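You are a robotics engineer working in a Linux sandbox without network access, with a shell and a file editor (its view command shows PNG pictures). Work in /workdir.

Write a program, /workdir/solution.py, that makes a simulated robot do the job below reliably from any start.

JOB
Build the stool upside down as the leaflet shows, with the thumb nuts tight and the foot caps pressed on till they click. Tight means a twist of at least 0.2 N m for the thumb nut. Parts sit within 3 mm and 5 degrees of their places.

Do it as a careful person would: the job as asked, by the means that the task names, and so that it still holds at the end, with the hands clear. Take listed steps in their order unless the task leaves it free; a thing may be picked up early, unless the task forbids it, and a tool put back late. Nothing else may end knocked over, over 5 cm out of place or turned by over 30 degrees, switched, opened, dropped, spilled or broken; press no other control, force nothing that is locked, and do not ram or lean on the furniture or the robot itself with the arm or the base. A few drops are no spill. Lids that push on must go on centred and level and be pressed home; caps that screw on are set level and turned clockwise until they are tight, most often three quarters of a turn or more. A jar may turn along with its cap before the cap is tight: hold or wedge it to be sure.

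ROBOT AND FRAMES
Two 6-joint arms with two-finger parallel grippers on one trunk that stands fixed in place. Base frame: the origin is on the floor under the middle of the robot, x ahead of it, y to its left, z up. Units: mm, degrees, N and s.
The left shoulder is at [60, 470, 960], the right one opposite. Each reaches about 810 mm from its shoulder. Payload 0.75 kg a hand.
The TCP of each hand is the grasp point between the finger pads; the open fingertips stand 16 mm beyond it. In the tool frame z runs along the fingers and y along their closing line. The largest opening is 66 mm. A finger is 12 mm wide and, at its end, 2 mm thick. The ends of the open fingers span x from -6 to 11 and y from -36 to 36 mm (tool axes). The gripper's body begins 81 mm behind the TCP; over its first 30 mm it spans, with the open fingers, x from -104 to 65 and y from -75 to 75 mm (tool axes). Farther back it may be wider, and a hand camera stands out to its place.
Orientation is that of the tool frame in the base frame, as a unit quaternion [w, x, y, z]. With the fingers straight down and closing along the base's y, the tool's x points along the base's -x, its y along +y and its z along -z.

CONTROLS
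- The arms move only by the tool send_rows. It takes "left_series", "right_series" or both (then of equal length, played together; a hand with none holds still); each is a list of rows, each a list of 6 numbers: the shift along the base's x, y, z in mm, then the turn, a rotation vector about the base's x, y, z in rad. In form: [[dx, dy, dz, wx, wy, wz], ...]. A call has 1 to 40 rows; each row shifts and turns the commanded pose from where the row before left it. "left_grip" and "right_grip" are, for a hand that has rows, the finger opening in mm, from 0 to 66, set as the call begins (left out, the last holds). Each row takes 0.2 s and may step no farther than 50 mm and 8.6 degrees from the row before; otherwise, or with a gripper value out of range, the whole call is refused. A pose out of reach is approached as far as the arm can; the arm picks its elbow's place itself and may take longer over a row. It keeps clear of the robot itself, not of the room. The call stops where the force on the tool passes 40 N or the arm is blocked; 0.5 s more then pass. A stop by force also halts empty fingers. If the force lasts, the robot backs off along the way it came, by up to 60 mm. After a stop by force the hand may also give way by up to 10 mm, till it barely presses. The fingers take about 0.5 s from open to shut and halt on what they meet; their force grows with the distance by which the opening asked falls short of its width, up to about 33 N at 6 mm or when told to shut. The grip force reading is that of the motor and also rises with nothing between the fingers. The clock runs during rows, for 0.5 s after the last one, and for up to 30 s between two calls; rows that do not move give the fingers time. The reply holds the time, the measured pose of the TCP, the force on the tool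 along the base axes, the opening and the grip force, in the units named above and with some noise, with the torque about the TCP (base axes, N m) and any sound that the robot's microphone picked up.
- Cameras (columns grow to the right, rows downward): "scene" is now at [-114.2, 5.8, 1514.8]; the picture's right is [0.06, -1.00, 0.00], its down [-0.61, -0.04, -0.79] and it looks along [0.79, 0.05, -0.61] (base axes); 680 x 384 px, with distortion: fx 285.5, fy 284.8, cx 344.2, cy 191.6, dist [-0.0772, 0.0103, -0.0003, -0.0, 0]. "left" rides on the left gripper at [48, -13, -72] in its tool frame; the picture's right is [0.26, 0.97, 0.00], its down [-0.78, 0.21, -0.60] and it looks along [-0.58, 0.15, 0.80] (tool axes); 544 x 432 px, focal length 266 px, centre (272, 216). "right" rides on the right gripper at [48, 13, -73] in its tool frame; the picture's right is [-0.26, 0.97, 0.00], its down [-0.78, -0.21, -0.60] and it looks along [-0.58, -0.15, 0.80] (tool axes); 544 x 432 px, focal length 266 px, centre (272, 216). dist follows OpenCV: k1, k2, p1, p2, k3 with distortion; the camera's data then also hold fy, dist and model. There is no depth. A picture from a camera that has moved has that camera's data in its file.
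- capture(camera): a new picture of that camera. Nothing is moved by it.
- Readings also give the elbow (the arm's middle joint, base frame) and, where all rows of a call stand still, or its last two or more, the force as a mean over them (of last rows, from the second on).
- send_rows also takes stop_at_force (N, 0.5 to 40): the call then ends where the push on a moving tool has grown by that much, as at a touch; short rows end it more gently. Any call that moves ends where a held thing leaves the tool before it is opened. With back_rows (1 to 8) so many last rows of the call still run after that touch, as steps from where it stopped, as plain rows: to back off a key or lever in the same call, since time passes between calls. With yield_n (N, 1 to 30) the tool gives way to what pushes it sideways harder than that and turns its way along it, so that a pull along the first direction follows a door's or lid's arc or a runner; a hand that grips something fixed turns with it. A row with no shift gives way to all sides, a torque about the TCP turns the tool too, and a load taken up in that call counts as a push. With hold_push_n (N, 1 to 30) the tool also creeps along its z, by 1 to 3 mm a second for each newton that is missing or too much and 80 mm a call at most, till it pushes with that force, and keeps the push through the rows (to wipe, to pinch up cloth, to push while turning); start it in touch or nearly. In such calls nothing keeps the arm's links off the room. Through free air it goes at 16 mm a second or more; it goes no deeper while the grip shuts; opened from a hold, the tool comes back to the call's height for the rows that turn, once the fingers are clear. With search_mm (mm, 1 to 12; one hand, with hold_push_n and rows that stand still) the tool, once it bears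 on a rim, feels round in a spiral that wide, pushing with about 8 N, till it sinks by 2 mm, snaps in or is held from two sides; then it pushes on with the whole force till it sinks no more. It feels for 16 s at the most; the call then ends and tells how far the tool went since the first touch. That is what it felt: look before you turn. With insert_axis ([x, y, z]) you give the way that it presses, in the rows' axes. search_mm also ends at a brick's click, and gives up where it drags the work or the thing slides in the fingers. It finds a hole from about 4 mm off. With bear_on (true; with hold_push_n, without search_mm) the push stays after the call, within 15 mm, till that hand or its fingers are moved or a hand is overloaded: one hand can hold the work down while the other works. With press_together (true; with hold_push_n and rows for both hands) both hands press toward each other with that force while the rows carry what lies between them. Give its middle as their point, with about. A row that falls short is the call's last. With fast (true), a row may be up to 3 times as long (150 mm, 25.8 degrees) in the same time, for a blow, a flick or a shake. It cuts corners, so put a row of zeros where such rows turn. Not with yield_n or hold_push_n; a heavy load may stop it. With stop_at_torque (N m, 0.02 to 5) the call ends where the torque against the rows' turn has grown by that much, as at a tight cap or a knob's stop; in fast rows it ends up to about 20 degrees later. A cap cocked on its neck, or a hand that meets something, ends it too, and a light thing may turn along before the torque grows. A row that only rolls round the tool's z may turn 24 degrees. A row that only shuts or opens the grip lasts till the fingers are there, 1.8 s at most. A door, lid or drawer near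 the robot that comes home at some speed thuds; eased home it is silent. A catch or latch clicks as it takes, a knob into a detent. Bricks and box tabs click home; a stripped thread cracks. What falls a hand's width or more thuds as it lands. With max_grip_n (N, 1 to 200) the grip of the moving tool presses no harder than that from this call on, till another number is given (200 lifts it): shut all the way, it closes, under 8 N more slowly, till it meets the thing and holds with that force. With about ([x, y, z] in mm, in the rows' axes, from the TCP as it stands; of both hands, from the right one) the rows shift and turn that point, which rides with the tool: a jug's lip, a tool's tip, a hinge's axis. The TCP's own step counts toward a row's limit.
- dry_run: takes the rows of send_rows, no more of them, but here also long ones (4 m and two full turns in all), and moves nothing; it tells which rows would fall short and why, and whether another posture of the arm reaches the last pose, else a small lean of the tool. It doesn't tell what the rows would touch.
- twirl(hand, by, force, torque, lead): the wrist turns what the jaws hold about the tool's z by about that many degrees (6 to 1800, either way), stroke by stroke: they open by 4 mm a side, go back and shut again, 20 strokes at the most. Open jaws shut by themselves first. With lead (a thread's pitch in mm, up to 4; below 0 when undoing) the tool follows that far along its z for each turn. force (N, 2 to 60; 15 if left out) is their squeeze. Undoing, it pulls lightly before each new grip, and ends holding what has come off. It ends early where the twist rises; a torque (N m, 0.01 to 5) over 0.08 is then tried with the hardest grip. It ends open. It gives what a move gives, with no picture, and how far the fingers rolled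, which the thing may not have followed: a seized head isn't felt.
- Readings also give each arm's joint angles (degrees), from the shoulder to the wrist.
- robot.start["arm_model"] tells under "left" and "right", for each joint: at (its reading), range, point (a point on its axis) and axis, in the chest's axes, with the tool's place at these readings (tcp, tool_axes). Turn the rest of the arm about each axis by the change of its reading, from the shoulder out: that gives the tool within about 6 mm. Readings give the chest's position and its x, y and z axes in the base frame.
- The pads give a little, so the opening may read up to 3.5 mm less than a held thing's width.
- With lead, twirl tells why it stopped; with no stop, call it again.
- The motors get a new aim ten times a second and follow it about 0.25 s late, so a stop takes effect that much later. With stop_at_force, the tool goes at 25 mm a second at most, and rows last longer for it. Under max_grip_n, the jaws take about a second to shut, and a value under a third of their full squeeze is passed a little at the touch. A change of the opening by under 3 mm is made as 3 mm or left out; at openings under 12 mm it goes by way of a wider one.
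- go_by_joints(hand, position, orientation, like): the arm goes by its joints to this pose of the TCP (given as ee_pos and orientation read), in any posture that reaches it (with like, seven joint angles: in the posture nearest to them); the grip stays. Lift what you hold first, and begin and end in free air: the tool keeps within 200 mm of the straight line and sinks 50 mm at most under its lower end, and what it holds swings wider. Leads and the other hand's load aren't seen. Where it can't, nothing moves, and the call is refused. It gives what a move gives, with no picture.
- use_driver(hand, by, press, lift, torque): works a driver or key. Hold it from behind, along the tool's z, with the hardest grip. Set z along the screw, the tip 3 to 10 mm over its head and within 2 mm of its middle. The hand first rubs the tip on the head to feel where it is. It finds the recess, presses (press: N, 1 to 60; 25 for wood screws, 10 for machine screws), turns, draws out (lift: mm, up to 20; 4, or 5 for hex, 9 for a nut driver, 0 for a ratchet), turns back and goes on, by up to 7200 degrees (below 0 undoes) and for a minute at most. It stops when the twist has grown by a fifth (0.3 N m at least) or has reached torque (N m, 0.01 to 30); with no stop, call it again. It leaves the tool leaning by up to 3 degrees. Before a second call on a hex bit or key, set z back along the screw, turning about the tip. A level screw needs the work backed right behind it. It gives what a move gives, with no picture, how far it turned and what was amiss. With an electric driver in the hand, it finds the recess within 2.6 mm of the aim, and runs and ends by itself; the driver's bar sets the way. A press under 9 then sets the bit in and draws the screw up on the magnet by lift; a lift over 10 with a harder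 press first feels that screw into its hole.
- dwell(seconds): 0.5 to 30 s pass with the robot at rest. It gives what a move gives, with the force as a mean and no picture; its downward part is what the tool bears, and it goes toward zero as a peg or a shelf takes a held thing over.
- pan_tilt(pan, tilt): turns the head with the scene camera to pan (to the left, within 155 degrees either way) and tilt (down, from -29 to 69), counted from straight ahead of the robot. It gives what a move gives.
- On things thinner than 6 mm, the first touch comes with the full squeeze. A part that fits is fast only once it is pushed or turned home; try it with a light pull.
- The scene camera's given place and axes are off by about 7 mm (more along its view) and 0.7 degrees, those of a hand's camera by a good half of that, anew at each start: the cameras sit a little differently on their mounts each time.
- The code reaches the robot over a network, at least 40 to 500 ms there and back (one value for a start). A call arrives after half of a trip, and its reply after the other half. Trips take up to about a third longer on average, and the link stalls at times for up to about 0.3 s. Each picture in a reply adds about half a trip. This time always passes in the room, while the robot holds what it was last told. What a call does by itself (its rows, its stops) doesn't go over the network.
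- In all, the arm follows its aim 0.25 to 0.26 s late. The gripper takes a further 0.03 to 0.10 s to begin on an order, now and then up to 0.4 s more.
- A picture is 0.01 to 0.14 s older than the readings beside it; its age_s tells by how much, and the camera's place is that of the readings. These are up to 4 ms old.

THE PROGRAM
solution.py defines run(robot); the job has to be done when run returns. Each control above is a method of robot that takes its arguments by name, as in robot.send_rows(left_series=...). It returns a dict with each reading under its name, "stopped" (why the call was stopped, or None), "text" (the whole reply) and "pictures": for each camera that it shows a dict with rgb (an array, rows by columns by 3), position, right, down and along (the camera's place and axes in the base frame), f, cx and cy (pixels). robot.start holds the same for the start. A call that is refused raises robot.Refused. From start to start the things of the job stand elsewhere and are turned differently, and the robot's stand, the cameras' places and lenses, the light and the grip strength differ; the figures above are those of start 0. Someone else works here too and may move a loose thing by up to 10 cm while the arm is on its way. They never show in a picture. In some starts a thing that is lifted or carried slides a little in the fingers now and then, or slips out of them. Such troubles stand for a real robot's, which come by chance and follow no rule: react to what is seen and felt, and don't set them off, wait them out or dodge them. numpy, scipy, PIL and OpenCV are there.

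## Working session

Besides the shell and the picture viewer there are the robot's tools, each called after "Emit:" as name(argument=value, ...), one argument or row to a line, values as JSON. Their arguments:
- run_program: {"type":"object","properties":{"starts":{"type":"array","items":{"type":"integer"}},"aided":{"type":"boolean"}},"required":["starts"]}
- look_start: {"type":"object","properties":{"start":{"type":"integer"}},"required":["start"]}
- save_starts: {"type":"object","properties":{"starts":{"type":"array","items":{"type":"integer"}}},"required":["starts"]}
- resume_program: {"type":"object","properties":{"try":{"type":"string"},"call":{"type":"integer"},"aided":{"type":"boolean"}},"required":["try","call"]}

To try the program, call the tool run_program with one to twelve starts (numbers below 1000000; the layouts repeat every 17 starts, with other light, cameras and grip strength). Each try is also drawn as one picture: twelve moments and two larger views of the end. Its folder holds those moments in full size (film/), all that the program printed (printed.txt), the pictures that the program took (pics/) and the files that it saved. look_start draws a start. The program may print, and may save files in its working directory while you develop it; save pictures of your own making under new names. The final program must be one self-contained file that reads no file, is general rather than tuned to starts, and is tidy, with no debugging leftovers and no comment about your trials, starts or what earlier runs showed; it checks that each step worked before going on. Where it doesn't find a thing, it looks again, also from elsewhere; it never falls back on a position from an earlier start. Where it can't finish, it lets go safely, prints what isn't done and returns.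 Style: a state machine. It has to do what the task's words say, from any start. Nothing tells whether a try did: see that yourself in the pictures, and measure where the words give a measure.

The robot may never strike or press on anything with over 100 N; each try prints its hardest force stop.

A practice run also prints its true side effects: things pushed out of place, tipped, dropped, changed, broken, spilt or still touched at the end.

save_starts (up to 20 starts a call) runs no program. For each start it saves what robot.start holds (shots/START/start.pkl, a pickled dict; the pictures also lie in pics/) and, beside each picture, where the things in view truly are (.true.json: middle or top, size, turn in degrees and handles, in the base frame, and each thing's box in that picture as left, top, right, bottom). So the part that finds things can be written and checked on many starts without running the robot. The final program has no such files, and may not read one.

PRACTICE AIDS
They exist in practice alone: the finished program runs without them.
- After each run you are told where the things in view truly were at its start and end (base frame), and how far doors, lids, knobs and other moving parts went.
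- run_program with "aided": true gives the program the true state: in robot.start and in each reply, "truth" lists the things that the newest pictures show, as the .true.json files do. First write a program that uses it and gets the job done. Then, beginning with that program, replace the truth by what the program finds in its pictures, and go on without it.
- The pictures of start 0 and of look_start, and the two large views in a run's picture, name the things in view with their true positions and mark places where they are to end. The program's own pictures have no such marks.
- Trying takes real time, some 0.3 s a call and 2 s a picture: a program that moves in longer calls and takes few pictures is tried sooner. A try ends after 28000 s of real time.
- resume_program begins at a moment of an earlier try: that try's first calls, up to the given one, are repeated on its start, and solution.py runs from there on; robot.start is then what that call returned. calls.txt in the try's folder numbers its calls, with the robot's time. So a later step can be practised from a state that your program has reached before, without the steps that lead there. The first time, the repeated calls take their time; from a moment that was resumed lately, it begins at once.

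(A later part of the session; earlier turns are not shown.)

Emit:
run_program(
  starts=[1,2,4,5,7,8,9,10],
  aided=true,
)

```text
start 1: the program ran to its end; ended at 289 s after 208 calls; force stops 0; side effects: none; picture: runs/029_start1/film.png
truly, at the start (base frame, mm): stool seat middle [430.0, 100.0, 761.0], turned -92.0 degrees; tie strap middle [401.0, 426.0, 756.0], turned -95.0 degrees; tie strap middle [454.0, 421.0, 756.0], turned -95.0 degrees; gold stool leg middle [566.0, 465.0, 829.0], turned 180.0 degrees; washer middle [392.0, -147.0, 759.0], turned -88.0 degrees; gold stool leg middle [553.0, 346.0, 829.0], turned -173.0 degrees; washer middle [393.0, -197.0, 759.0], turned -88.0 degrees; gold stool leg middle [597.0, -149.0, 829.0], turned 164.0 degrees; washer middle [395.0, -247.0, 759.0], turned -88.0 degrees; gold stool leg middle [570.0, -346.0, 829.0], turned -119.0 degrees; washer middle [396.0, -297.0, 759.0], turned -88.0 degrees; thumb nut middle [465.0, -172.0, 748.0], turned 127.0 degrees; foot cap middle [284.0, 501.0, 752.0], turned 104.0 degrees; thumb nut middle [275.0, -314.0, 748.0], turned -163.0 degrees; foot cap middle [513.0, 571.0, 752.0], turned -122.0 degrees; thumb nut middle [273.0, -149.0, 748.0], turned 141.0 degrees
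truly, at the end (base frame, mm): stool seat middle [430.0, 100.0, 761.0], turned -92.0 degrees; tie strap middle [401.0, 426.0, 756.0], turned -95.0 degrees; tie strap middle [454.0, 421.0, 756.0], turned -95.0 degrees; gold stool leg middle [517.0, 183.0, 851.0], turned 179.0 degrees; washer middle [392.0, -147.0, 759.0], turned -88.0 degrees; gold stool leg middle [348.0, 187.0, 851.0], turned -92.0 degrees; gold stool leg middle [460.0, -102.0, 800.0], turned -117.0 degrees; gold stool leg middle [342.0, 17.0, 851.0], turned -2.0 degrees; thumb nut middle [465.0, -172.0, 748.0], turned 127.0 degrees; foot cap middle [284.0, 501.0, 752.0], turned 104.0 degrees; thumb nut middle [275.0, -314.0, 748.0], turned -163.0 degrees; foot cap middle [513.0, 571.0, 752.0], turned -122.0 degrees; thumb nut middle [273.0, -149.0, 748.0], turned 141.0 degrees; foot cap middle [314.0, 564.0, 752.0], turned 40.0 degrees; thumb nut middle [548.0, -247.0, 748.0], turned 76.0 degrees; foot cap middle [631.0, 152.0, 752.0], turned -81.0 degrees
Not done: leg, strap, strap, washer, washer, washer, washer, nut, nut, nut, nut, cap, cap, cap, cap.

start 2: the program ran to its end; ended at 732 s after 381 calls; force stops 0; side effects: st foot3 on the floor; picture: runs/029_start2/film.png
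truly, at the start (base frame, mm): stool seat middle [550.0, 50.0, 761.0], turned -90.0 degrees; tie strap middle [450.0, 360.0, 756.0], turned -94.0 degrees; tie strap middle [503.0, 357.0, 756.0], turned -94.0 degrees; gold stool leg middle [616.0, 389.0, 829.0], turned -12.0 degrees; washer middle [465.0, -163.0, 759.0], turned -76.0 degrees; gold stool leg middle [858.0, 381.0, 829.0], turned -16.0 degrees; washer middle [477.0, -212.0, 759.0], turned -76.0 degrees; gold stool leg middle [699.0, -192.0, 829.0], turned -38.0 degrees; washer middle [489.0, -260.0, 759.0], turned -76.0 degrees; gold stool leg middle [697.0, -372.0, 829.0], turned -175.0 degrees; washer middle [501.0, -309.0, 759.0], turned -76.0 degrees; thumb nut middle [388.0, -309.0, 748.0], turned 63.0 degrees; foot cap middle [473.0, 543.0, 752.0], turned -18.0 degrees; thumb nut middle [402.0, -408.0, 748.0], turned -42.0 degrees; foot cap middle [390.0, 283.0, 752.0], turned -146.0 degrees; thumb nut middle [511.0, -366.0, 748.0], turned 1.0 degrees
truly, at the end (base frame, mm): stool seat middle [428.0, 25.0, 761.0], turned -91.0 degrees; tie strap middle [450.0, 360.0, 756.0], turned -94.0 degrees; tie strap middle [503.0, 357.0, 756.0], turned -94.0 degrees; gold stool leg middle [344.0, 111.0, 851.0], turned -91.0 degrees; washer middle [465.0, -163.0, 759.0], turned -76.0 degrees; gold stool leg middle [738.0, 435.0, 788.0], turned -132.0 degrees; washer middle [477.0, -212.0, 759.0], turned -76.0 degrees; gold stool leg middle [342.0, -59.0, 851.0], turned -1.0 degrees; washer middle [489.0, -260.0, 759.0], turned -76.0 degrees; gold stool leg middle [511.0, -61.0, 851.0], turned 89.0 degrees; washer middle [501.0, -309.0, 759.0], turned -76.0 degrees; thumb nut middle [388.0, -309.0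, 748.0], turned 63.0 degrees; foot cap middle [473.0, 543.0, 752.0], turned -18.0 degrees; thumb nut middle [402.0, -408.0, 748.0], turned -42.0 degrees; foot cap middle [390.0, 283.0, 752.0], turned -146.0 degrees; thumb nut middle [511.0, -366.0, 748.0], turned 1.0 degrees
Not done: leg, strap, strap, washer, washer, washer, washer, nut, nut, nut, nut, cap, cap, cap, cap.

start 4: the program ran to its end; ended at 1456 s after 707 calls; force stops 0; side effects: none; picture: runs/029_start4/film.png
truly, at the start (base frame, mm): stool seat middle [499.0, -70.0, 761.0], turned -86.0 degrees; tie strap middle [344.0, 206.0, 756.0], turned -88.0 degrees; tie strap middle [398.0, 208.0, 756.0], turned -88.0 degrees; gold stool leg middle [592.0, 317.0, 829.0], turned -176.0 degrees; washer middle [460.0, -279.0, 759.0], turned -101.0 degrees; gold stool leg middle [577.0, 174.0, 829.0], turned 36.0 degrees; washer middle [450.0, -328.0, 759.0], turned -101.0 degrees; gold stool leg middle [734.0, -553.0, 829.0], turned 158.0 degrees; washer middle [440.0, -377.0, 759.0], turned -101.0 degrees; gold stool leg middle [708.0, -386.0, 829.0], turned -113.0 degrees; washer middle [430.0, -426.0, 759.0], turned -101.0 degrees; thumb nut middle [334.0, -571.0, 748.0], turned -130.0 degrees; foot cap middle [645.0, 420.0, 752.0], turned -130.0 degrees; thumb nut middle [331.0, -286.0, 748.0], turned -111.0 degrees; foot cap middle [728.0, 298.0, 752.0], turned 155.0 degrees; thumb nut middle [611.0, -471.0, 748.0], turned -152.0 degrees
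truly, at the end (base frame, mm): stool seat middle [433.0, -81.0, 761.0], turned -88.0 degrees; tie strap middle [511.0, -73.0, 777.0], turned 92.0 degrees; tie strap middle [363.0, -84.0, 767.0], turned -89.0 degrees; gold stool leg middle [514.0, 7.0, 851.0], turned -178.0 degrees; gold stool leg middle [346.0, 1.0, 851.0], turned -88.0 degrees; washer middle [450.0, -328.0, 759.0], turned -101.0 degrees; gold stool leg middle [521.0, -163.0, 851.0], turned 91.0 degrees; washer middle [440.0, -377.0, 759.0], turned -101.0 degrees; gold stool leg middle [352.0, -168.0, 851.0], turned 2.0 degrees; washer middle [430.0, -426.0, 759.0], turned -101.0 degrees; thumb nut middle [334.0, -571.0, 748.0], turned -130.0 degrees; foot cap middle [645.0, 420.0, 752.0], turned -130.0 degrees; thumb nut middle [331.0, -286.0, 748.0], turned -111.0 degrees; foot cap middle [728.0, 298.0, 752.0], turned 155.0 degrees; thumb nut middle [611.0, -471.0, 748.0], turned -152.0 degrees; foot cap middle [481.0, 335.0, 752.0], turned -58.0 degrees
Not done: strap, washer, washer, washer, washer, nut, nut, nut, nut, cap, cap, cap, cap.

start 5: the program ran to its end; ended at 1877 s after 961 calls; force stops 0; side effects: none; picture: runs/029_start5/film.png
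truly, at the start (base frame, mm): stool seat middle [450.0, 100.0, 761.0], turned -90.0 degrees; tie strap middle [401.0, 431.0, 756.0], turned -79.0 degrees; tie strap middle [453.0, 442.0, 756.0], turned -79.0 degrees; gold stool leg middle [574.0, 531.0, 829.0], turned -111.0 degrees; washer middle [323.0, -159.0, 759.0], turned -84.0 degrees; gold stool leg middle [564.0, 378.0, 829.0], turned -163.0 degrees; washer middle [329.0, -209.0, 759.0], turned -84.0 degrees; gold stool leg middle [528.0, -135.0, 829.0], turned -93.0 degrees; washer middle [335.0, -259.0, 759.0], turned -84.0 degrees; gold stool leg middle [749.0, -244.0, 829.0], turned -86.0 degrees; washer middle [340.0, -308.0, 759.0], turned -84.0 degrees; thumb nut middle [265.0, 37.0, 748.0], turned -70.0 degrees; foot cap middle [336.0, 305.0, 752.0], turned -85.0 degrees; thumb nut middle [269.0, -225.0, 748.0], turned 72.0 degrees; foot cap middle [424.0, 281.0, 752.0], turned 54.0 degrees; thumb nut middle [484.0, -297.0, 748.0], turned 64.0 degrees
truly, at the end (base frame, mm): stool seat middle [449.0, 98.0, 761.0], turned -90.0 degrees; tie strap middle [380.0, 97.0, 767.0], turned -90.0 degrees; tie strap middle [520.0, 98.0, 767.0], turned 90.0 degrees; gold stool leg middle [364.0, 182.0, 851.0], turned -90.0 degrees; gold stool leg middle [533.0, 184.0, 851.0], turned -180.0 degrees; gold stool leg middle [364.0, 12.0, 851.0], turned 0.0 degrees; gold stool leg middle [534.0, 14.0, 851.0], turned 90.0 degrees; thumb nut middle [379.0, 168.0, 780.0], turned -118.0 degrees; foot cap middle [336.0, 305.0, 752.0], turned -85.0 degrees; thumb nut middle [379.0, 28.0, 786.0], turned -101.0 degrees; foot cap middle [424.0, 281.0, 752.0], turned 54.0 degrees; thumb nut middle [484.0, -297.0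, 748.0], turned 64.0 degrees; foot cap middle [316.0, 454.0, 752.0], turned 21.0 degrees; thumb nut middle [291.0, -90.0, 748.0], turned 162.0 degrees; foot cap middle [378.0, 560.0, 752.0], turned 109.0 degrees; strap rest middle [427.0, 436.0, 747.0], turned -79.0 degrees
Not done: nut, nut, nut, cap, cap, cap, cap.

start 7: the program ran to its end; ended at 2013 s after 1164 calls; force stops 0; side effects: none; picture: runs/029_start7/film.png
truly, at the start (base frame, mm): stool seat middle [461.0, 42.0, 761.0], turned -90.0 degrees; tie strap middle [382.0, 339.0, 756.0], turned -101.0 degrees; tie strap middle [435.0, 329.0, 756.0], turned -101.0 degrees; gold stool leg middle [595.0, 309.0, 829.0], turned -16.0 degrees; washer middle [409.0, -175.0, 759.0], turned -101.0 degrees; gold stool leg middle [686.0, 480.0, 829.0], turned 23.0 degrees; washer middle [400.0, -224.0, 759.0], turned -101.0 degrees; gold stool leg middle [692.0, -245.0, 829.0], turned -40.0 degrees; washer middle [391.0, -273.0, 759.0], turned -101.0 degrees; gold stool leg middle [514.0, -251.0, 829.0], turned 28.0 degrees; washer middle [381.0, -322.0, 759.0], turned -101.0 degrees; thumb nut middle [297.0, -295.0, 748.0], turned 44.0 degrees; foot cap middle [277.0, 97.0, 752.0], turned 86.0 degrees; thumb nut middle [271.0, 4.0, 748.0], turned 173.0 degrees; foot cap middle [511.0, 479.0, 752.0], turned 156.0 degrees; thumb nut middle [297.0, -152.0, 748.0], turned -165.0 degrees
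truly, at the end (base frame, mm): stool seat middle [438.0, 26.0, 761.0], turned -91.0 degrees; tie strap middle [368.0, 27.0, 767.0], turned -91.0 degrees; tie strap middle [507.0, 24.0, 767.0], turned -91.0 degrees; gold stool leg middle [355.0, 114.0, 851.0], turned -91.0 degrees; washer middle [510.0, 94.0, 771.0], turned -120.0 degrees; gold stool leg middle [525.0, 109.0, 851.0], turned 178.0 degrees; washer middle [369.0, 98.0, 771.0], turned -1.0 degrees; gold stool leg middle [520.0, -61.0, 851.0], turned 88.0 degrees; gold stool leg middle [351.0, -56.0, 851.0], turned -1.0 degrees; washer middle [505.0, -45.0, 771.0], turned 31.0 degrees; thumb nut middle [369.0, 98.0, 780.0], turned -134.0 degrees; foot cap middle [310.0, -95.0, 934.0], turned 179.0 degrees; thumb nut middle [366.0, -42.0, 780.0], turned 88.0 degrees; foot cap middle [559.0, -103.0, 934.0], turned 88.0 degrees; thumb nut middle [509.0, 95.0, 780.0], turned -60.0 degrees; foot cap middle [316.0, 155.0, 934.0], turned 178.0 degrees
The stool is built.

start 8: the program ran to its end; ended at 473 s after 166 calls; force stops 0; side effects: none; picture: runs/029_start8/film.png
truly, at the start (base frame, mm): stool seat middle [485.0, -12.0, 761.0], turned -86.0 degrees; tie strap middle [367.0, 276.0, 756.0], turned -87.0 degrees; tie strap middle [420.0, 278.0, 756.0], turned -87.0 degrees; gold stool leg middle [530.0, 357.0, 829.0], turned -35.0 degrees; washer middle [387.0, -234.0, 759.0], turned -112.0 degrees; gold stool leg middle [755.0, 331.0, 829.0], turned 42.0 degrees; washer middle [368.0, -281.0, 759.0], turned -112.0 degrees; gold stool leg middle [645.0, -370.0, 829.0], turned -91.0 degrees; washer middle [349.0, -327.0, 759.0], turned -112.0 degrees; gold stool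 leg middle [482.0, -434.0, 829.0], turned -85.0 degrees; washer middle [331.0, -373.0, 759.0], turned -112.0 degrees; thumb nut middle [272.0, -464.0, 748.0], turned -68.0 degrees; foot cap middle [402.0, 427.0, 752.0], turned 74.0 degrees; thumb nut middle [500.0, -285.0, 748.0], turned 10.0 degrees; foot cap middle [293.0, 192.0, 752.0], turned 124.0 degrees; thumb nut middle [268.0, -164.0, 748.0], turned -78.0 degrees
truly, at the end (base frame, mm): stool seat middle [485.0, -12.0, 761.0], turned -86.0 degrees; tie strap middle [367.0, 276.0, 756.0], turned -87.0 degrees; tie strap middle [420.0, 278.0, 756.0], turned -87.0 degrees; gold stool leg middle [530.0, 357.0, 829.0], turned -35.0 degrees; washer middle [337.0, -214.0, 759.0], turned -104.0 degrees; gold stool leg middle [755.0, 331.0, 829.0], turned 42.0 degrees; washer middle [326.0, -263.0, 759.0], turned -103.0 degrees; gold stool leg middle [645.0, -370.0, 829.0], turned -91.0 degrees; gold stool leg middle [462.0, -325.0, 788.0], turned 66.0 degrees; washer middle [303.0, -360.0, 759.0], turned -91.0 degrees; thumb nut middle [272.0, -464.0, 748.0], turned -68.0 degrees; foot cap middle [402.0, 427.0, 752.0], turned 74.0 degrees; thumb nut middle [500.0, -314.0, 753.0], turned 9.0 degrees; foot cap middle [293.0, 192.0, 752.0], turned 124.0 degrees; thumb nut middle [268.0, -164.0, 748.0], turned -78.0 degrees; foot cap middle [564.0, 180.0, 752.0], turned 122.0 degrees
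Not done: leg, leg, leg, leg, strap, strap, washer, washer, washer, washer, nut, nut, nut, nut, cap, cap, cap, cap.

start 9: the program ran to its end; ended at 2725 s after 1333 calls; force stops 0; side effects: none; picture: runs/029_start9/film.png
truly, at the start (base frame, mm): stool seat middle [508.0, -26.0, 761.0], turned -177.0 degrees; tie strap middle [387.0, 236.0, 756.0], turned -82.0 degrees; tie strap middle [441.0, 244.0, 756.0], turned -82.0 degrees; gold stool leg middle [591.0, 240.0, 829.0], turned 75.0 degrees; washer middle [418.0, -281.0, 759.0], turned -97.0 degrees; gold stool leg middle [845.0, 271.0, 829.0], turned -58.0 degrees; washer middle [412.0, -331.0, 759.0], turned -97.0 degrees; gold stool leg middle [695.0, -370.0, 829.0], turned -128.0 degrees; washer middle [406.0, -381.0, 759.0], turned -97.0 degrees; gold stool leg middle [468.0, -556.0, 829.0], turned -28.0 degrees; washer middle [400.0, -430.0, 759.0], turned -97.0 degrees; thumb nut middle [309.0, -180.0, 748.0], turned -104.0 degrees; foot cap middle [307.0, 367.0, 752.0], turned 144.0 degrees; thumb nut middle [320.0, -305.0, 748.0], turned 87.0 degrees; foot cap middle [490.0, 364.0, 752.0], turned 177.0 degrees; thumb nut middle [563.0, -255.0, 748.0], turned -70.0 degrees
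truly, at the end (base frame, mm): stool seat middle [482.0, -1.0, 761.0], turned -178.0 degrees; tie strap middle [480.0, 68.0, 767.0], turned -178.0 degrees; tie strap middle [483.0, -71.0, 767.0], turned -179.0 degrees; gold stool leg middle [394.0, 80.0, 851.0], turned -88.0 degrees; gold stool leg middle [564.0, 86.0, 851.0], turned -178.0 degrees; gold stool leg middle [569.0, -84.0, 851.0], turned 92.0 degrees; gold stool leg middle [400.0, -88.0, 851.0], turned 2.0 degrees; thumb nut middle [409.0, 66.0, 780.0], turned 163.0 degrees; foot cap middle [307.0, 367.0, 752.0], turned 144.0 degrees; thumb nut middle [554.0, -69.0, 780.0], turned -72.0 degrees; foot cap middle [602.0, 128.0, 934.0], turned 92.0 degrees; thumb nut middle [549.0, 71.0, 780.0], turned -153.0 degrees; foot cap middle [352.0, 119.0, 934.0], turned 2.0 degrees; thumb nut middle [414.0, -73.0, 780.0], turned -6.0 degrees; foot cap middle [317.0, 208.0, 752.0], turned -37.0 degrees; washer board middle [407.0, -357.0, 751.0], turned -97.0 degrees
Not done: cap, cap, cap.

start 10: the program ran to its end; ended at 1808 s after 1199 calls; force stops 0; side effects: none; picture: runs/029_start10/film.png
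truly, at the start (base frame, mm): stool seat middle [501.0, 29.0, 761.0], turned -173.0 degrees; tie strap middle [413.0, 318.0, 756.0], turned -120.0 degrees; tie strap middle [460.0, 291.0, 756.0], turned -120.0 degrees; gold stool leg middle [539.0, 497.0, 829.0], turned -1.0 degrees; washer middle [358.0, -221.0, 759.0], turned -96.0 degrees; gold stool leg middle [739.0, 359.0, 829.0], turned -10.0 degrees; washer middle [353.0, -271.0, 759.0], turned -96.0 degrees; gold stool leg middle [510.0, -275.0, 829.0], turned 60.0 degrees; washer middle [348.0, -321.0, 759.0], turned -96.0 degrees; gold stool leg middle [713.0, -404.0, 829.0], turned -98.0 degrees; washer middle [343.0, -370.0, 759.0], turned -96.0 degrees; thumb nut middle [274.0, -240.0, 748.0], turned -93.0 degrees; foot cap middle [651.0, 254.0, 752.0], turned 26.0 degrees; thumb nut middle [276.0, 15.0, 748.0], turned 154.0 degrees; foot cap middle [278.0, 388.0, 752.0], turned -21.0 degrees; thumb nut middle [434.0, -406.0, 748.0], turned -56.0 degrees
truly, at the end (base frame, mm): stool seat middle [462.0, -6.0, 761.0], turned -175.0 degrees; tie strap middle [456.0, 63.0, 767.0], turned -175.0 degrees; tie strap middle [469.0, -75.0, 767.0], turned -175.0 degrees; gold stool leg middle [370.0, 70.0, 851.0], turned -85.0 degrees; washer middle [526.0, 71.0, 771.0], turned -60.0 degrees; gold stool leg middle [539.0, 87.0, 851.0], turned -175.0 degrees; gold stool leg middle [386.0, -98.0, 851.0], turned 6.0 degrees; washer middle [386.0, 57.0, 771.0], turned 88.0 degrees; gold stool leg middle [555.0, -83.0, 851.0], turned 95.0 degrees; thumb nut middle [386.0, 57.0, 780.0], turned 50.0 degrees; foot cap middle [575.0, 130.0, 934.0], turned 5.0 degrees; thumb nut middle [525.0, 71.0, 780.0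], turned -165.0 degrees; foot cap middle [350.0, -142.0, 934.0], turned -84.0 degrees; thumb nut middle [538.0, -69.0, 780.0], turned 132.0 degrees; foot cap middle [327.0, 107.0, 934.0], turned -84.0 degrees; thumb nut middle [399.0, -82.0, 780.0], turned -21.0 degrees
The stool is built.
```

```bash
cd /workdir; cat dev/st.sh; for s in 1 2 8 4; do echo "== $s"; grep -a "UPSET\|PICK " runs/029_start$s/dbg.txt | cut -c1-150; done
```

```text
#!/bin/bash
# st.sh RUN : short status of all starts of a run
for d in /workdir/runs/$1_start*; do echo "## $(basename $d) $(tail -1 $d/dbg.txt | cut -c1-12) $(tail -2 $d/printed.txt | tr '\n' ' ' | cut -c1-150)"; grep -h "UPSET" $d/dbg.txt | cut -c1-${2:-130}; done
== 1
  23   37.8 === PICK cpu 7 01:43:53
  23   37.8 PICK leg [594.31 495.4  737.72] left cost 5.5 tilt 5 to [548.2  211.05 759.91] slot
  52   74.3 === PICK cpu 10 01:44:30
  52   74.3 PICK leg [577.19 381.14 738.63] left cost 3.9 tilt 25 to [298.74 219.59 760.47] slot
  84  114.1 === PICK cpu 13 01:45:13
  84  114.1 PICK leg [ 546.3  -301.35  738.16] right cost 5.8 tilt 30 to [290.76 -32.28 760.2 ] slot
 127  175.7 === PICK cpu 20 01:46:16
 127  175.7 PICK leg [ 638.33 -131.82  737.98] right cost 25.3 tilt 40 to [ 635.01 -166.83  738.07] spot
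 141  195.8 === PICK cpu 21 01:46:32
 141  195.8 PICK leg [ 637.33 -163.42  738.15] right cost 11.2 tilt 30 to [542.   -38.3  760.54] slot
 176  239.6 UPSET FIT Upset('out of reach')
 178  243.2 UPSET SET_DOWN Upset('out of reach')
 179  243.2 UPSET SET_DOWN Upset('out of reach')
 180  243.2 UPSET SET_DOWN Upset('out of reach')
 181  243.2 UPSET SET_DOWN Upset('out of reach')
 182  243.2 UPSET SET_DOWN Upset('out of reach')
 183  243.2 UPSET SET_DOWN Upset('out of reach')
 184  243.2 UPSET SET_DOWN Upset('out of reach')
 185  243.2 UPSET SET_DOWN Upset('out of reach')
 186  243.2 UPSET SET_DOWN Upset('out of reach')
 187  243.2 UPSET SET_DOWN Upset('out of reach')
 188  243.2 UPSET SET_DOWN Upset('out of reach')
 189  243.2 UPSET SET_DOWN Upset('out of reach')
 190  243.2 UPSET SET_DOWN Upset('out of reach')
== 2
  23   38.4 === PICK cpu 8 01:43:31
  23   38.4 PICK nut [379.22 -64.13 740.71] right cost 4.3 tilt 0 to [ 400.   -180.    740.71] spot
 116  182.5 === PICK cpu 15 01:45:35
 116  182.5 PICK leg [588.1  360.34 740.76] left cost 8.7 tilt 20 to [484.78 614.12 740.77] spot
 119  195.4 UPSET PICK Upset('the leg is not where it was')
 125  203.9 === PICK cpu 18 01:45:52
 125  203.9 PICK leg [568.15 315.12 741.65] left cost 5.1 tilt 30 to [324.31 152.7  763.25] slot
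 151  246.9 === PICK cpu 23 01:46:36
 151  246.9 PICK leg [ 665.22 -198.07  740.69] right cost 19.7 tilt 50 to [ 569.59 -519.58  740.63] spot
 171  281.1 === PICK cpu 25 01:47:03
 171  281.1 PICK leg [ 567.82 -521.48  740.66] right cost 4.6 tilt 25 to [323.14 -98.18 762.23] slot
 198  316.5 === PICK cpu 32 01:47:45
 198  316.5 PICK leg [ 756.18 -329.17  740.75] right cost 21.6 tilt 45 to [ 604.81 -466.    740.74] spot
 212  345.8 === PICK cpu 33 01:48:09
 212  345.8 PICK leg [ 606.57 -465.35  740.57] right cost 8.3 tilt 25 to [ 571.84 -100.89  762.51] slot
 269  432.3 === PICK cpu 42 01:49:38
 269  432.3 PICK leg [835.68 358.21 740.55] left cost 43.9 tilt 65 to [675.51 405.19 740.58] spot
 282  458.5 UPSET PICK Upset('stopped in row 14 (left hand): the arm was blocked; the commanded pose is now the measured one')
== 8
  25   48.6 === PICK cpu 10 01:44:04
  25   48.6 PICK leg [ 427.58 -395.87  738.36] right cost 1.1 tilt 15 to [ 357.82 -145.42  760.49] slot
  27   55.2 UPSET PICK Upset('the leg is not where it was')
  31   61.6 === PICK cpu 12 01:44:16
  31   61.6 PICK leg [ 470.34 -323.53  738.74] right cost 1.0 tilt 15 to [ 358.13 -145.36  760.76] slot
  44   84.0 UPSET FIT Upset('stopped in row 17 (right hand): the held thing left the tool; the commanded pose is now the measured one')
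== 4
  23   46.1 === PICK cpu 6 01:43:31
  23   46.1 PICK cap [298.1  -17.8  741.91] left cost 4.6 tilt 0 to [310.   210.   741.91] spot
  73  140.6 === PICK cpu 11 01:44:47
  73  140.6 PICK leg [565.34 118.82 741.11] left cost 7.0 tilt 20 to [451.81 168.27 741.23] spot
  97  192.3 === PICK cpu 13 01:45:23
  97  192.3 PICK leg [451.54 169.67 741.15] left cost 1.0 tilt 15 to [300.23  39.11 763.01] slot
 132  259.2 === PICK cpu 17 01:46:23
 132  259.2 PICK leg [625.91 360.85 741.28] left cost 9.4 tilt 35 to [550.63  47.79 763.37] slot
 143  280.2 UPSET FIT Upset('stopped in row 7 (left hand): the held thing left the tool; the commanded pose is now the measured one')
 147  285.6 === PICK cpu 18 01:46:44
 147  285.6 PICK leg [628.44 261.13 741.19] left cost 9.1 tilt 35 to [550.14  48.33 763.28] slot
 210  378.0 === PICK cpu 23 01:48:13
 210  378.0 PICK leg [ 684.86 -332.47  741.31] right cost 8.3 tilt 25 to [ 538.61 -351.44  741.31] spot
 230  422.2 === PICK cpu 24 01:48:43
 230  422.2 PICK leg [ 540.51 -350.59  741.15] right cost 1.2 tilt 15 to [ 309.58 -210.28  762.67] slot
 269  479.7 === PICK cpu 28 01:49:39
 269  479.7 PICK leg [ 785.7  -530.61  740.9 ] right cost 19.7 tilt 50 to [ 575.15 -582.6   740.92] spot
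 290  521.1 === PICK cpu 29 01:50:09
 290  521.1 PICK leg [ 581.01 -579.68  741.22] right cost 6.7 tilt 10 to [ 559.75 -201.87  763.37] slot
 364  642.0 === PICK cpu 40 01:52:16
 364  642.0 PICK strap [394.53 208.53 755.24] left cost 3.2 tilt 15 to [360.9  -83.33 766.17] slot
 397  701.1 === PICK cpu 45 01:53:23
 397  701.1 PICK strap [340.9  206.95 755.13] left cost 7.7 tilt 10 to [428.1  -20.34 763.03] spot
 418  744.1 === PICK cpu 47 01:54:00
 418  744.1 PICK strap [429.07 -19.74 762.98] right cost 1.6 tilt 5 to [500.34 -77.52 765.99] slot
 430  772.2 UPSET FIT Upset('stopped in row 6 (right hand): the held thing left the tool; the commanded pose is now the measured one')
 441  800.4 === PICK cpu 50 01:54:54
 441  800.4 PICK strap [ 480.94 -115.66  761.01] right cost 5.2 tilt 0 to [500.08 -78.17 765.79] slot
 453  825.0 UPSET PICK Upset('missed the strap')
 457  830.4 === PICK cpu 53 01:55:23
 457  830.4 PICK strap [ 470.63 -116.25  767.56] right cost 3.4 tilt 10 to [500.12 -78.   765.76] slot
 465  847.5 UPSET PICK Upset('missed the strap')
 469  853.1 === PICK cpu 54 01:56:06
 469  853.1 PICK strap [ 461.74 -116.78  766.59] right cost 3.7 tilt 10 to [500.16 -78.01 765.7 ] slot
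 565  986.4 UPSET FIT Upset('the strap does not go on')
```

```bash
cd /workdir; cat dev/lg.sh; dev/lg.sh 029_start8 25 50 190; ls runs/029_start8 runs/029_start8/film
```

```text
#!/bin/bash
# lg.sh RUN_startS from to [width]
awk -v a=$2 -v b=$3 '$1>=a && $1<=b' /workdir/runs/$1/dbg.txt | sed -E 's/ +/ /g; s/([0-9]\.[0-9])[0-9]+/\1/g; s/\[ /[/g; s/ \]/]/g; s/-0\.0?([] ])/0\1/g; s/ 0\.0?([] ])/ 0\1/g' | grep -v "nut/cap\|sighting" | cut -c1-${4:-150}
 25 48.6 found again washer board [349.0 -302.8 738.6] -> washer board [351.6 -304.5 738.4] -0 0.3 0.6 0.5
 25 48.6 found again cap [290.5 304.5 738.4] -> cap [291.0 304.6 738.4] -5 0.4 0.9 0.7
 25 48.6 new leg [734.2 274.9 738.4] 37 0.5
 25 48.6 overlook seat 0.6 wash 0.5 leg 0.6 leg 0.6 leg 0.6 stra 0.6 stra 0.6 cap 0.6 cap 0.7 cap 0.6 nut 0.7 nut 0.7 wash 0.9 wash 0.7 nut 0.6 nut 0.6 wash 0.7 wash 0.9 leg 0.6
 25 48.6 === CHOOSE cpu 9 01:44:04
 25 48.6 direct leg [427.5 -395.8 738.3] -> [357.8 -145.4 760.4] right 1.1 apart 4.5
 25 48.6 === PICK cpu 10 01:44:04
 25 48.6 PICK leg [427.5 -395.8 738.3] right cost 1.1 tilt 15 to [357.8 -145.4 760.4] slot
 25 48.6 route r to [425.2 -370.2 953.5] q [22. 10. 99. -15. 76. -68.] length 432 least gap 34.0
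 26 55.2 follow r 12 miss [0 -0.1 0 0.1 -0.2 -0.2] F [-2.6 -0.5 -0.4]
 27 55.2 gone leg [427.8 -395.9 738.8] 0 -0.1
 27 55.2 gone nut [488.4 -284.2 738.9] 0.1 0.1
 27 55.2 new leg [470.3 -323.3 738.9] -104 0.6
 27 55.2 look r [-0.9 -1.4 0.5 -0.2 0.4 -0.2] seat 0.6 wash 0.4 leg 0.6 leg 0 nut 0.1 wash 1.0 wash 0.7 leg 0.6
 27 55.2 UPSET PICK Upset('the leg is not where it was')
 27 55.2 === REGROUP cpu 11 01:44:11
 30 61.6 follow r 7 miss [0.0 0 -0.1 -0.1 0.1 0.2] F [0.1 -0.2 -2.6]
 31 61.6 found again nut [262.4 -463.1 738.8] -> nut [261.8 -463.3 738.7] 0 0.4 0.8 0.6
 31 61.6 look r [0.0 0 -0.3 0 0 0] seat 0.7 wash 0.4 leg 0.6 nut 0.6 wash 0.9 wash 0.8 leg 0.7
 31 61.6 === CHOOSE cpu 11 01:44:15
 31 61.6 direct leg [470.3 -323.5 738.7] -> [358.1 -145.3 760.7] right 1.0 apart 4.5
 31 61.6 === PICK cpu 12 01:44:16
 31 61.6 PICK leg [470.3 -323.5 738.7] right cost 1.0 tilt 15 to [358.1 -145.3 760.7] slot
 31 61.6 route r to [445.2 -317.6 953.9] q [26. 7. 103. -11. 58. -136.] length 112 least gap 29.2
 32 65.4 follow r 5 miss [0 -0.1 0.1 0 0 0] F [4.1 0.9 0.8]
 33 65.4 new nut [487.9 -284.6 738.8] 0 0.6
 33 65.4 look r [-0.2 -0.6 0.4 -0.1 -0.1 0] seat 0.7 wash 0.5 wash 0.9 wash 0.7 wash 0.8 leg 0.6 nut 0.6
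 34 68.1 follow r 6 miss [0.0 -0.3 0.2 0.1 0 -0.2] F [1.1 -0.5 1.7]
 35 68.1 look r [0.0 -0.2 0 0 0 0] seat 0.7 wash 0.6 wash 0.9 nut 0.3 wash 0.6 wash 1.0 leg 0.6 nut 0.7
 36 70.6 follow r 4 miss [0 0 -0.1 0 0.0 0] F [-0.6 0.5 1.8]
 37 70.6 look r [0.2 -0.3 0.1 0 0.0 0] seat 0.8 wash 0.7 wash 0.9 nut 0.4 wash 0.8 wash 0.9 leg 0.6 nut 0.5
 38 72.4 nudge [-1.1 -2.2 -0.6 -0.1 0 0.0] by [2.0 -0.4 4.6] exp [-1.1 -2.2 -0.3 -0.2 0.4 0] got [-1.1 -4.5 -0.7 -0.3 0.4 0]
 39 73.5 nudge [0 2.2 0 0.1 -0.4 0] by [-1.4 4.5 -0.7] exp [-0.6 2.0 0 0 0 0] got [-0.5 2.7 0.4 0.1 -0.1 -0.1]
 40 75.1 gripped leg 15.8 30.9 [-0.9 0 0.3 -0.3 0.5 -0.1]
 41 77.4 follow r 7 miss [0.1 0.1 -0.5 -0.2 0.3 0.5] F [1.1 0.5 -10.8]
 42 77.4 look r [-0.1 -0.1 -0.3 0 0 0] seat 0.7 wash 0.6 wash 0.9 leg 0.6 nut 0.6 | held 0.6 [-0.6 1. 0 -0.4 -0.3 0.2]
 42 77.4 === FIT cpu 13 01:44:30
 42 77.4 route r to [358.7 -152.6 949.9] q [41. 12. 97. 13. 63. 121.] length 741 least gap 24.2
 43 83.0 >> send_rows ['stopped in row 17 (right hand): the held thing left the tool; the commanded pose is now the measured one']
 44 84.0 UPSET FIT Upset('stopped in row 17 (right hand): the held thing left the tool; the commanded pose is now the measured one')
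 44 84.0 === REGROUP cpu 14 01:44:36
 47 88.8 follow r 7 miss [0.0 0 0 0 0 0] F [0.1 0.1 -1.9]
 48 88.8 gone washer [338.5 -325.8 756.7] 0.2 0.1
 48 88.8 look r [0.4 0.8 -1.1 0.1 0 0] seat 0.6 wash 0.7 wash 0.9 wash 0.2 wash 1.0 nut 0.4
 48 88.8 === CHOOSE cpu 15 01:44:44
 48 88.8 === SEARCH cpu 15 01:44:44
 48 88.8 route r to [300. -600. 1060.] q [-29. -16. 106. 0 89. -9.] length 455 least gap 62.0
 49 94.7 follow r 12 miss [0.1 0 0.1 -0.1 0 0.2] F [3.2 -1.4 1.2]
 50 94.7 overlook seat 0.6 wash 0.5 leg 0.6 leg 0.6 stra 0.6 stra 0.6 cap 0.7 cap 0.7 cap 0.7 nut 0.7 wash 0.6 nut 0.6 nut 0.6 wash 0.7 wash 0.6 leg 0.6 nut 0.6
 50 94.7 route r to [358.5 -362.2 839.7] q [19. 8. 125. 0 46. 19.] length 367 least gap 62.0
runs/029_start8:
calls.pkl
calls.txt
dbg.txt
film
film.png
looks
pics
printed.txt
solution.py
start.pkl
states

runs/029_start8/film:
00_0s.png
01_26s.png
02_49s.png
03_68s.png
04_95s.png
05_132s.png
06_158s.png
07_205s.png
08_255s.png
09_325s.png
10_391s.png
11_473s.png
```

View /workdir/runs/029_start8/film.png

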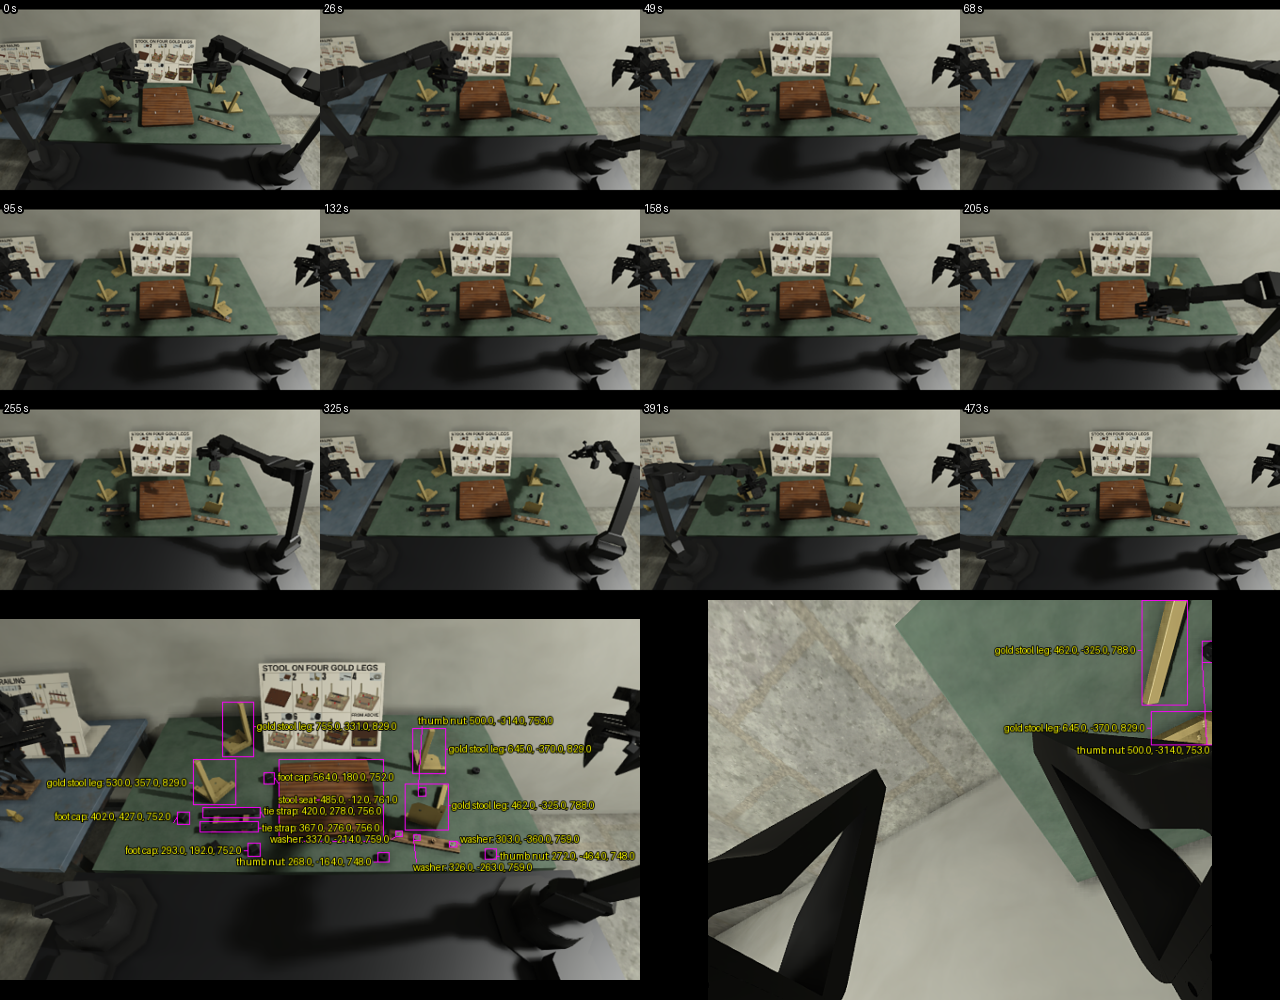

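```bash
cd /workdir; for d in runs/02[0-9]_start* runs/01[5-9]_start*; do [ -f $d/dbg.txt ] && awk -v r=$(basename $d) '/ PICK [a-z]/{k=$4; n++; } /gripped/{g=$2} /UPSET.*(left the tool|dropped the|slipped in)/{ s=$0; sub(/.*UPSET/,"",s); printf "%s call %d pick#%d %s dt %.1f %s\n", r,$1,n,k,$2-g,substr(s,1,50)} END{ if(n>8) printf "   (%s: %d picks)\n", r,n}' $d/dbg.txt; done | grep -v "^028" | cut -c1-120
```

```text
   (024_start3: 18 picks)
   (024_start7: 44 picks)
   (025_start0: 20 picks)
   (025_start1: 16 picks)
   (025_start2: 20 picks)
   (025_start3: 30 picks)
   (025_start5: 22 picks)
025_start9 call 333 pick#22 cap dt 6.8  FIT Upset('stopped in row 9 (left hand): the held
   (025_start9: 22 picks)
027_start1 call 317 pick#16 strap dt 6.0  FIT Upset('stopped in row 4 (left hand): the held
   (027_start1: 40 picks)
   (027_start10: 30 picks)
027_start2 call 270 pick#18 leg dt 2.2  PICK Upset('the leg has slipped in the fingers')
   (027_start2: 44 picks)
   (027_start4: 38 picks)
027_start5 call 384 pick#28 washer dt 8.8  SET_DOWN Upset('stopped in row 21 (right hand): t
   (027_start5: 28 picks)
027_start6 call 315 pick#20 washer dt 20.6  FIT Upset('the washer has slipped in the fingers'
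   (027_start6: 48 picks)
   (027_start7: 36 picks)
027_start8 call 1183 pick#38 nut dt 13.0  FIT Upset('the nut has slipped in the fingers')
027_start8 call 1387 pick#44 cap dt 7.1  FIT Upset('stopped in row 12 (left hand): the hel
027_start8 call 1461 pick#48 cap dt 10.9  FIT Upset('stopped in row 31 (left hand): the hel
   (027_start8: 54 picks)
   (028_start0: 22 picks)
   (028_start3: 16 picks)
   (029_start1: 10 picks)
029_start10 call 479 pick#34 washer dt 2.0  PICK Upset('the washer has slipped in the fingers
   (029_start10: 56 picks)
   (029_start2: 16 picks)
029_start4 call 143 pick#8 leg dt 7.1  FIT Upset('stopped in row 7 (left hand): the held
029_start4 call 430 pick#24 strap dt 7.0  FIT Upset('stopped in row 6 (right hand): the hel
   (029_start4: 30 picks)
029_start5 call 352 pick#24 washer dt 2.1  PICK Upset('stopped in row 3 (left hand): the hel
029_start5 call 517 pick#36 washer dt 2.1  PICK Upset('the washer has slipped in the fingers
029_start5 call 681 pick#42 nut dt 44.4  FIT Upset('stopped in row 2 (right hand): the hel
   (029_start5: 42 picks)
   (029_start7: 54 picks)
029_start8 call 44 pick#4 leg dt 8.9  FIT Upset('stopped in row 17 (right hand): the he
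   (029_start9: 46 picks)
```

```bash
cd /workdir; for s in 5 9 7 10; do echo "== $s"; grep -a "UPSET\|sized up" runs/029_start$s/dbg.txt | cut -c1-130; done; dev/lg.sh 029_start1 160 178 170
```

```text
== 5
 352  537.1 UPSET PICK Upset('stopped in row 3 (left hand): the held thing left the tool; the commanded pose is now the measured o
 365  568.5   sized up washer 0.49 0.90 lean 0 [457.99   3.13 761.8 ]
 423  648.8 UPSET FIT Upset('the washer is not seen clearly in the hand')
 488  748.7 UPSET PICK Upset('the washer is not seen clearly')
 502  787.1   sized up washer 0.66 1.00 lean 0 [450.69  27.18 760.85]
 517  808.6 UPSET PICK Upset('the washer has slipped in the fingers')
 681 1092.2 UPSET FIT Upset('stopped in row 2 (right hand): the held thing left the tool; the commanded pose is now the measured o
 696 1132.6   sized up nut 0.14 0.29 lean 90 [379.97  29.05 792.03]
 711 1183.5   sized up nut 0.19 0.34 lean 180 [378.24  27.81 790.52]
 727 1235.9   sized up nut 0.18 0.34 lean 180 [378.11  28.04 790.65]
 751 1299.7   sized up nut 0.18 0.37 lean 135 [380.46  29.72 792.25]
 851 1578.9   sized up nut 0.13 0.27 lean 42 [828.33 347.32 740.35]
 894 1690.8   sized up nut 0.11 0.18 lean 15 [832.95 346.01 736.27]
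== 9
 661 1117.8 UPSET TIGHTEN Upset('lost hold of the nut')
 678 1164.4   sized up nut 0.16 0.36 lean 180 [547.74 -69.23 786.67]
 697 1226.0   sized up nut 0.16 0.34 lean 180 [547.88 -70.14 786.81]
 739 1359.2   sized up nut 0.17 0.34 lean 180 [547.83 -69.36 786.86]
 792 1537.7   sized up nut 0.18 0.37 lean 0 [546.78 -69.92 786.04]
 810 1579.9   sized up nut 0.13 0.31 lean 15 [ 878.58 -269.28  737.76]
 830 1644.1   sized up nut 0.18 0.36 lean 180 [547.32 -68.75 786.96]
 835 1659.7 UPSET RECOVER Upset('out of reach')
 853 1712.1   sized up nut 0.16 0.33 lean 180 [547.78 -69.32 786.75]
 880 1815.0   sized up nut 0.16 0.32 lean 180 [547.46 -70.29 787.06]
 909 1906.7   sized up nut 0.16 0.33 lean 180 [548.01 -70.66 786.75]
 919 1942.1   sized up nut 0.25 0.43 lean 0 [546.94 -70.94 783.62]
== 7
 709 1182.1 UPSET PICK Upset('the nut is not where it was')
== 10
 175  276.8 UPSET FIT Upset('the stool is not where it was')
 436  610.5 UPSET PICK Upset('the washer is not where it was')
 479  668.3 UPSET PICK Upset('the washer has slipped in the fingers')
 160 225.3 in hand 0.5 -> 0.4 [0.3 0 -0.3 0 0.0 0]
 160 225.3 look r [0.1 0 0 0 0 0] seat 0.9 leg 0.6 leg 0.5 leg 0.8 cap 0.5 | held 0.4 [0.1 0 0 0 0.0 0]
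 160 225.3 feel [-0.3 0.7 6.1 0.1 0.2 0.2] pent [2.2 0 0]
 161 226.9 nudge [0.3 -0.7 -2.0 0 0. 0] by [-0.1 -1.2 -0.3] exp [0.3 -0.7 -1.8 0 0 0.] got [2.2 -1.9 -2.0 -0.2 0.1 -0.1]
 161 226.9 feel [1.8 -1.1 4.1 -0.1 0.3 0.1] pent [-0.2 -0.1 -2.8]
 162 227.9 nudge [-1.8 1.1 -1.2 0 0. 0] by [-3.5 3.1 -0.4] exp [-1.9 1.3 -1.4 0 0.1 -0.2] got [-0.5 -0.9 -4.5 -0.2 0.1 0]
 162 227.9 feel [1.2 -2.0 -0.3 -0.3 0.5 0] pent [-1.3 1.7 -0.5]
 163 228.9 nudge [-1.2 2.0 -0.3 0 0. 0] by [-1.2 1.5 -1.5] exp [-1.3 2.1 -0.1 0.1 0 0] got [3.2 -0.1 -2.3 0 -0.5 -0.5]
 163 228.9 feel [4.4 -2.2 -2.6 -0.4 0 -0.5] pent [-4.3 3.9 0]
 164 229.8 nudge [-4.4 2.2 -0.3 0 0. 0] by [-3. 3.2 0.1] exp [-4.4 2.3 -0.2 -0.1 0.1 0.3] got [-7.9 5.5 1.3 0.1 0.3 0.4]
 164 229.8 feel [-3.5 3.3 -1.3 -0.2 0.3 0] pent [-0.2 0.2 0]
 165 230.8 nudge [3.5 -3.3 -0.3 0 0. 0] by [6.3 -5.9 -0.5] exp [3.5 -3.2 0 0 0.0 0] got [2.0 -2.3 -0.1 0 0.2 0]
 165 230.8 feel [-1.4 1. -1.4 -0.2 0.6 0] pent [0.9 0.2 0.1]
 166 231.8 nudge [1.4 -1. -0.3 0 0. 0] by [1.4 -0.6 -1.5] exp [1.4 -1.0 0 0 0 0] got [0.9 -0.9 -0.1 0 0.0 0]
 166 231.8 feel [-0.5 0 -1.6 -0.1 0.6 0.1] pent [0.8 0.4 0.1]
 167 232.7 nudge [0.5 0 -2.3 0 0. 0] by [-1.2 3.6 -5.1] exp [0.2 0.1 -2.3 0 0 -0.1] got [1.7 2.1 0.5 0.3 -0.3 0.1]
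 167 232.7 feel [1.1 2.1 -1.0 0.1 0.3 0.2] pent [0 -0.1 -1.0]
 169 234.7 follow r 2 miss [0. 0.2 0 0.0 -0.3 0.3] F [-3.1 -3.3 -7.6]
 170 234.7 in hand 0.5 -> 0.6 [-0.8 1.4 0.5 -0.9 -0.2 0.3]
 170 234.7 look r [-0.1 -0.1 0.1 0 0.0 0] seat 0.9 leg 0.5 leg 0.5 leg 0.9 cap 0.5 | held 0.5 [-2.1 0 -0.9 0 -1.0 0]
 171 236.3 follow r 2 miss [0 0.9 -0.5 0.3 0.2 -0.3] F [-0.9 -0.9 -8.3]
 172 236.3 in hand 0.5 -> 0.5 [-0.6 0.7 0.5 -0.4 -0.1 0.1]
 172 236.3 look r [0 0 -0.2 0 0 0] seat 0.9 leg 0.5 leg 0.5 leg 0.9 cap 0.5 | held 0.5 [-2.4 0 -1.1 0 -1.1 0]
 173 237.7 follow r 1 miss [-0.1 0.8 -0.9 0.3 0.3 -0.2] F [-1.4 -1.4 -9.1]
 173 237.7 joints [3.4 -3. 5.9 0.2 -1.8 0] got [3.5 -2.1 0.4 -0.4 -0.4 0]
 174 238.6 follow r 1 miss [0.0 -0.1 -1.0 0 0.4 0] F [-2.7 -3. -9.]
 174 238.6 joints [0 -0.8 5.5 0.7 -1.4 0] got [1.8 3.4 13.0 0.5 -0.9 0]
 175 239.6 follow r 1 miss [0.0 0.2 0.6 0 0.0 0] F [-0.8 -1.5 -3.3]
 175 239.6 joints [-1.8 -4.2 -7.4 0.1 -0.5 0] got [-4.4 -5.9 -14.1 -1.4 0.9 0]
 176 239.6 in hand 0.5 -> 0.5 [-0.7 1.0 0.5 -0.6 -0.2 0.1]
 176 239.6 look r [-0.2 0.1 0 0 0 0] seat 0.7 leg 0.6 leg 0.5 cap 0.4 | held 0.5 [0.0 0 0.2 0 0.0 0]
 176 239.6 feel [-4.1 -1.2 -0.6 -1.5 1.4 0.1] pent [-2.4 -3.5 -6.8]
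 176 239.6 UPSET FIT Upset('out of reach')
 176 239.6 === REGROUP cpu 25 01:47:24
 177 239.6 in hand 0.4 -> 0.5 [-0.5 1.0 0.4 -0.6 -0.1 0.1]
 177 239.6 look r [-0.1 0 0 0 0 0] seat 0.7 leg 0.5 leg 0.4 cap 0.4 | held 0.4 [-0.1 0 0 0.0 0 0]
 178 243.2 follow r 5 miss [0.0 0.8 0.5 0 -0.5 0.3] F [6.1 5.3 -7.7]
 178 243.2 === SET_DOWN cpu 26 01:47:31
 178 243.2 UPSET SET_DOWN Upset('out of reach')
 178 243.2 === REGROUP cpu 26 01:47:31
```

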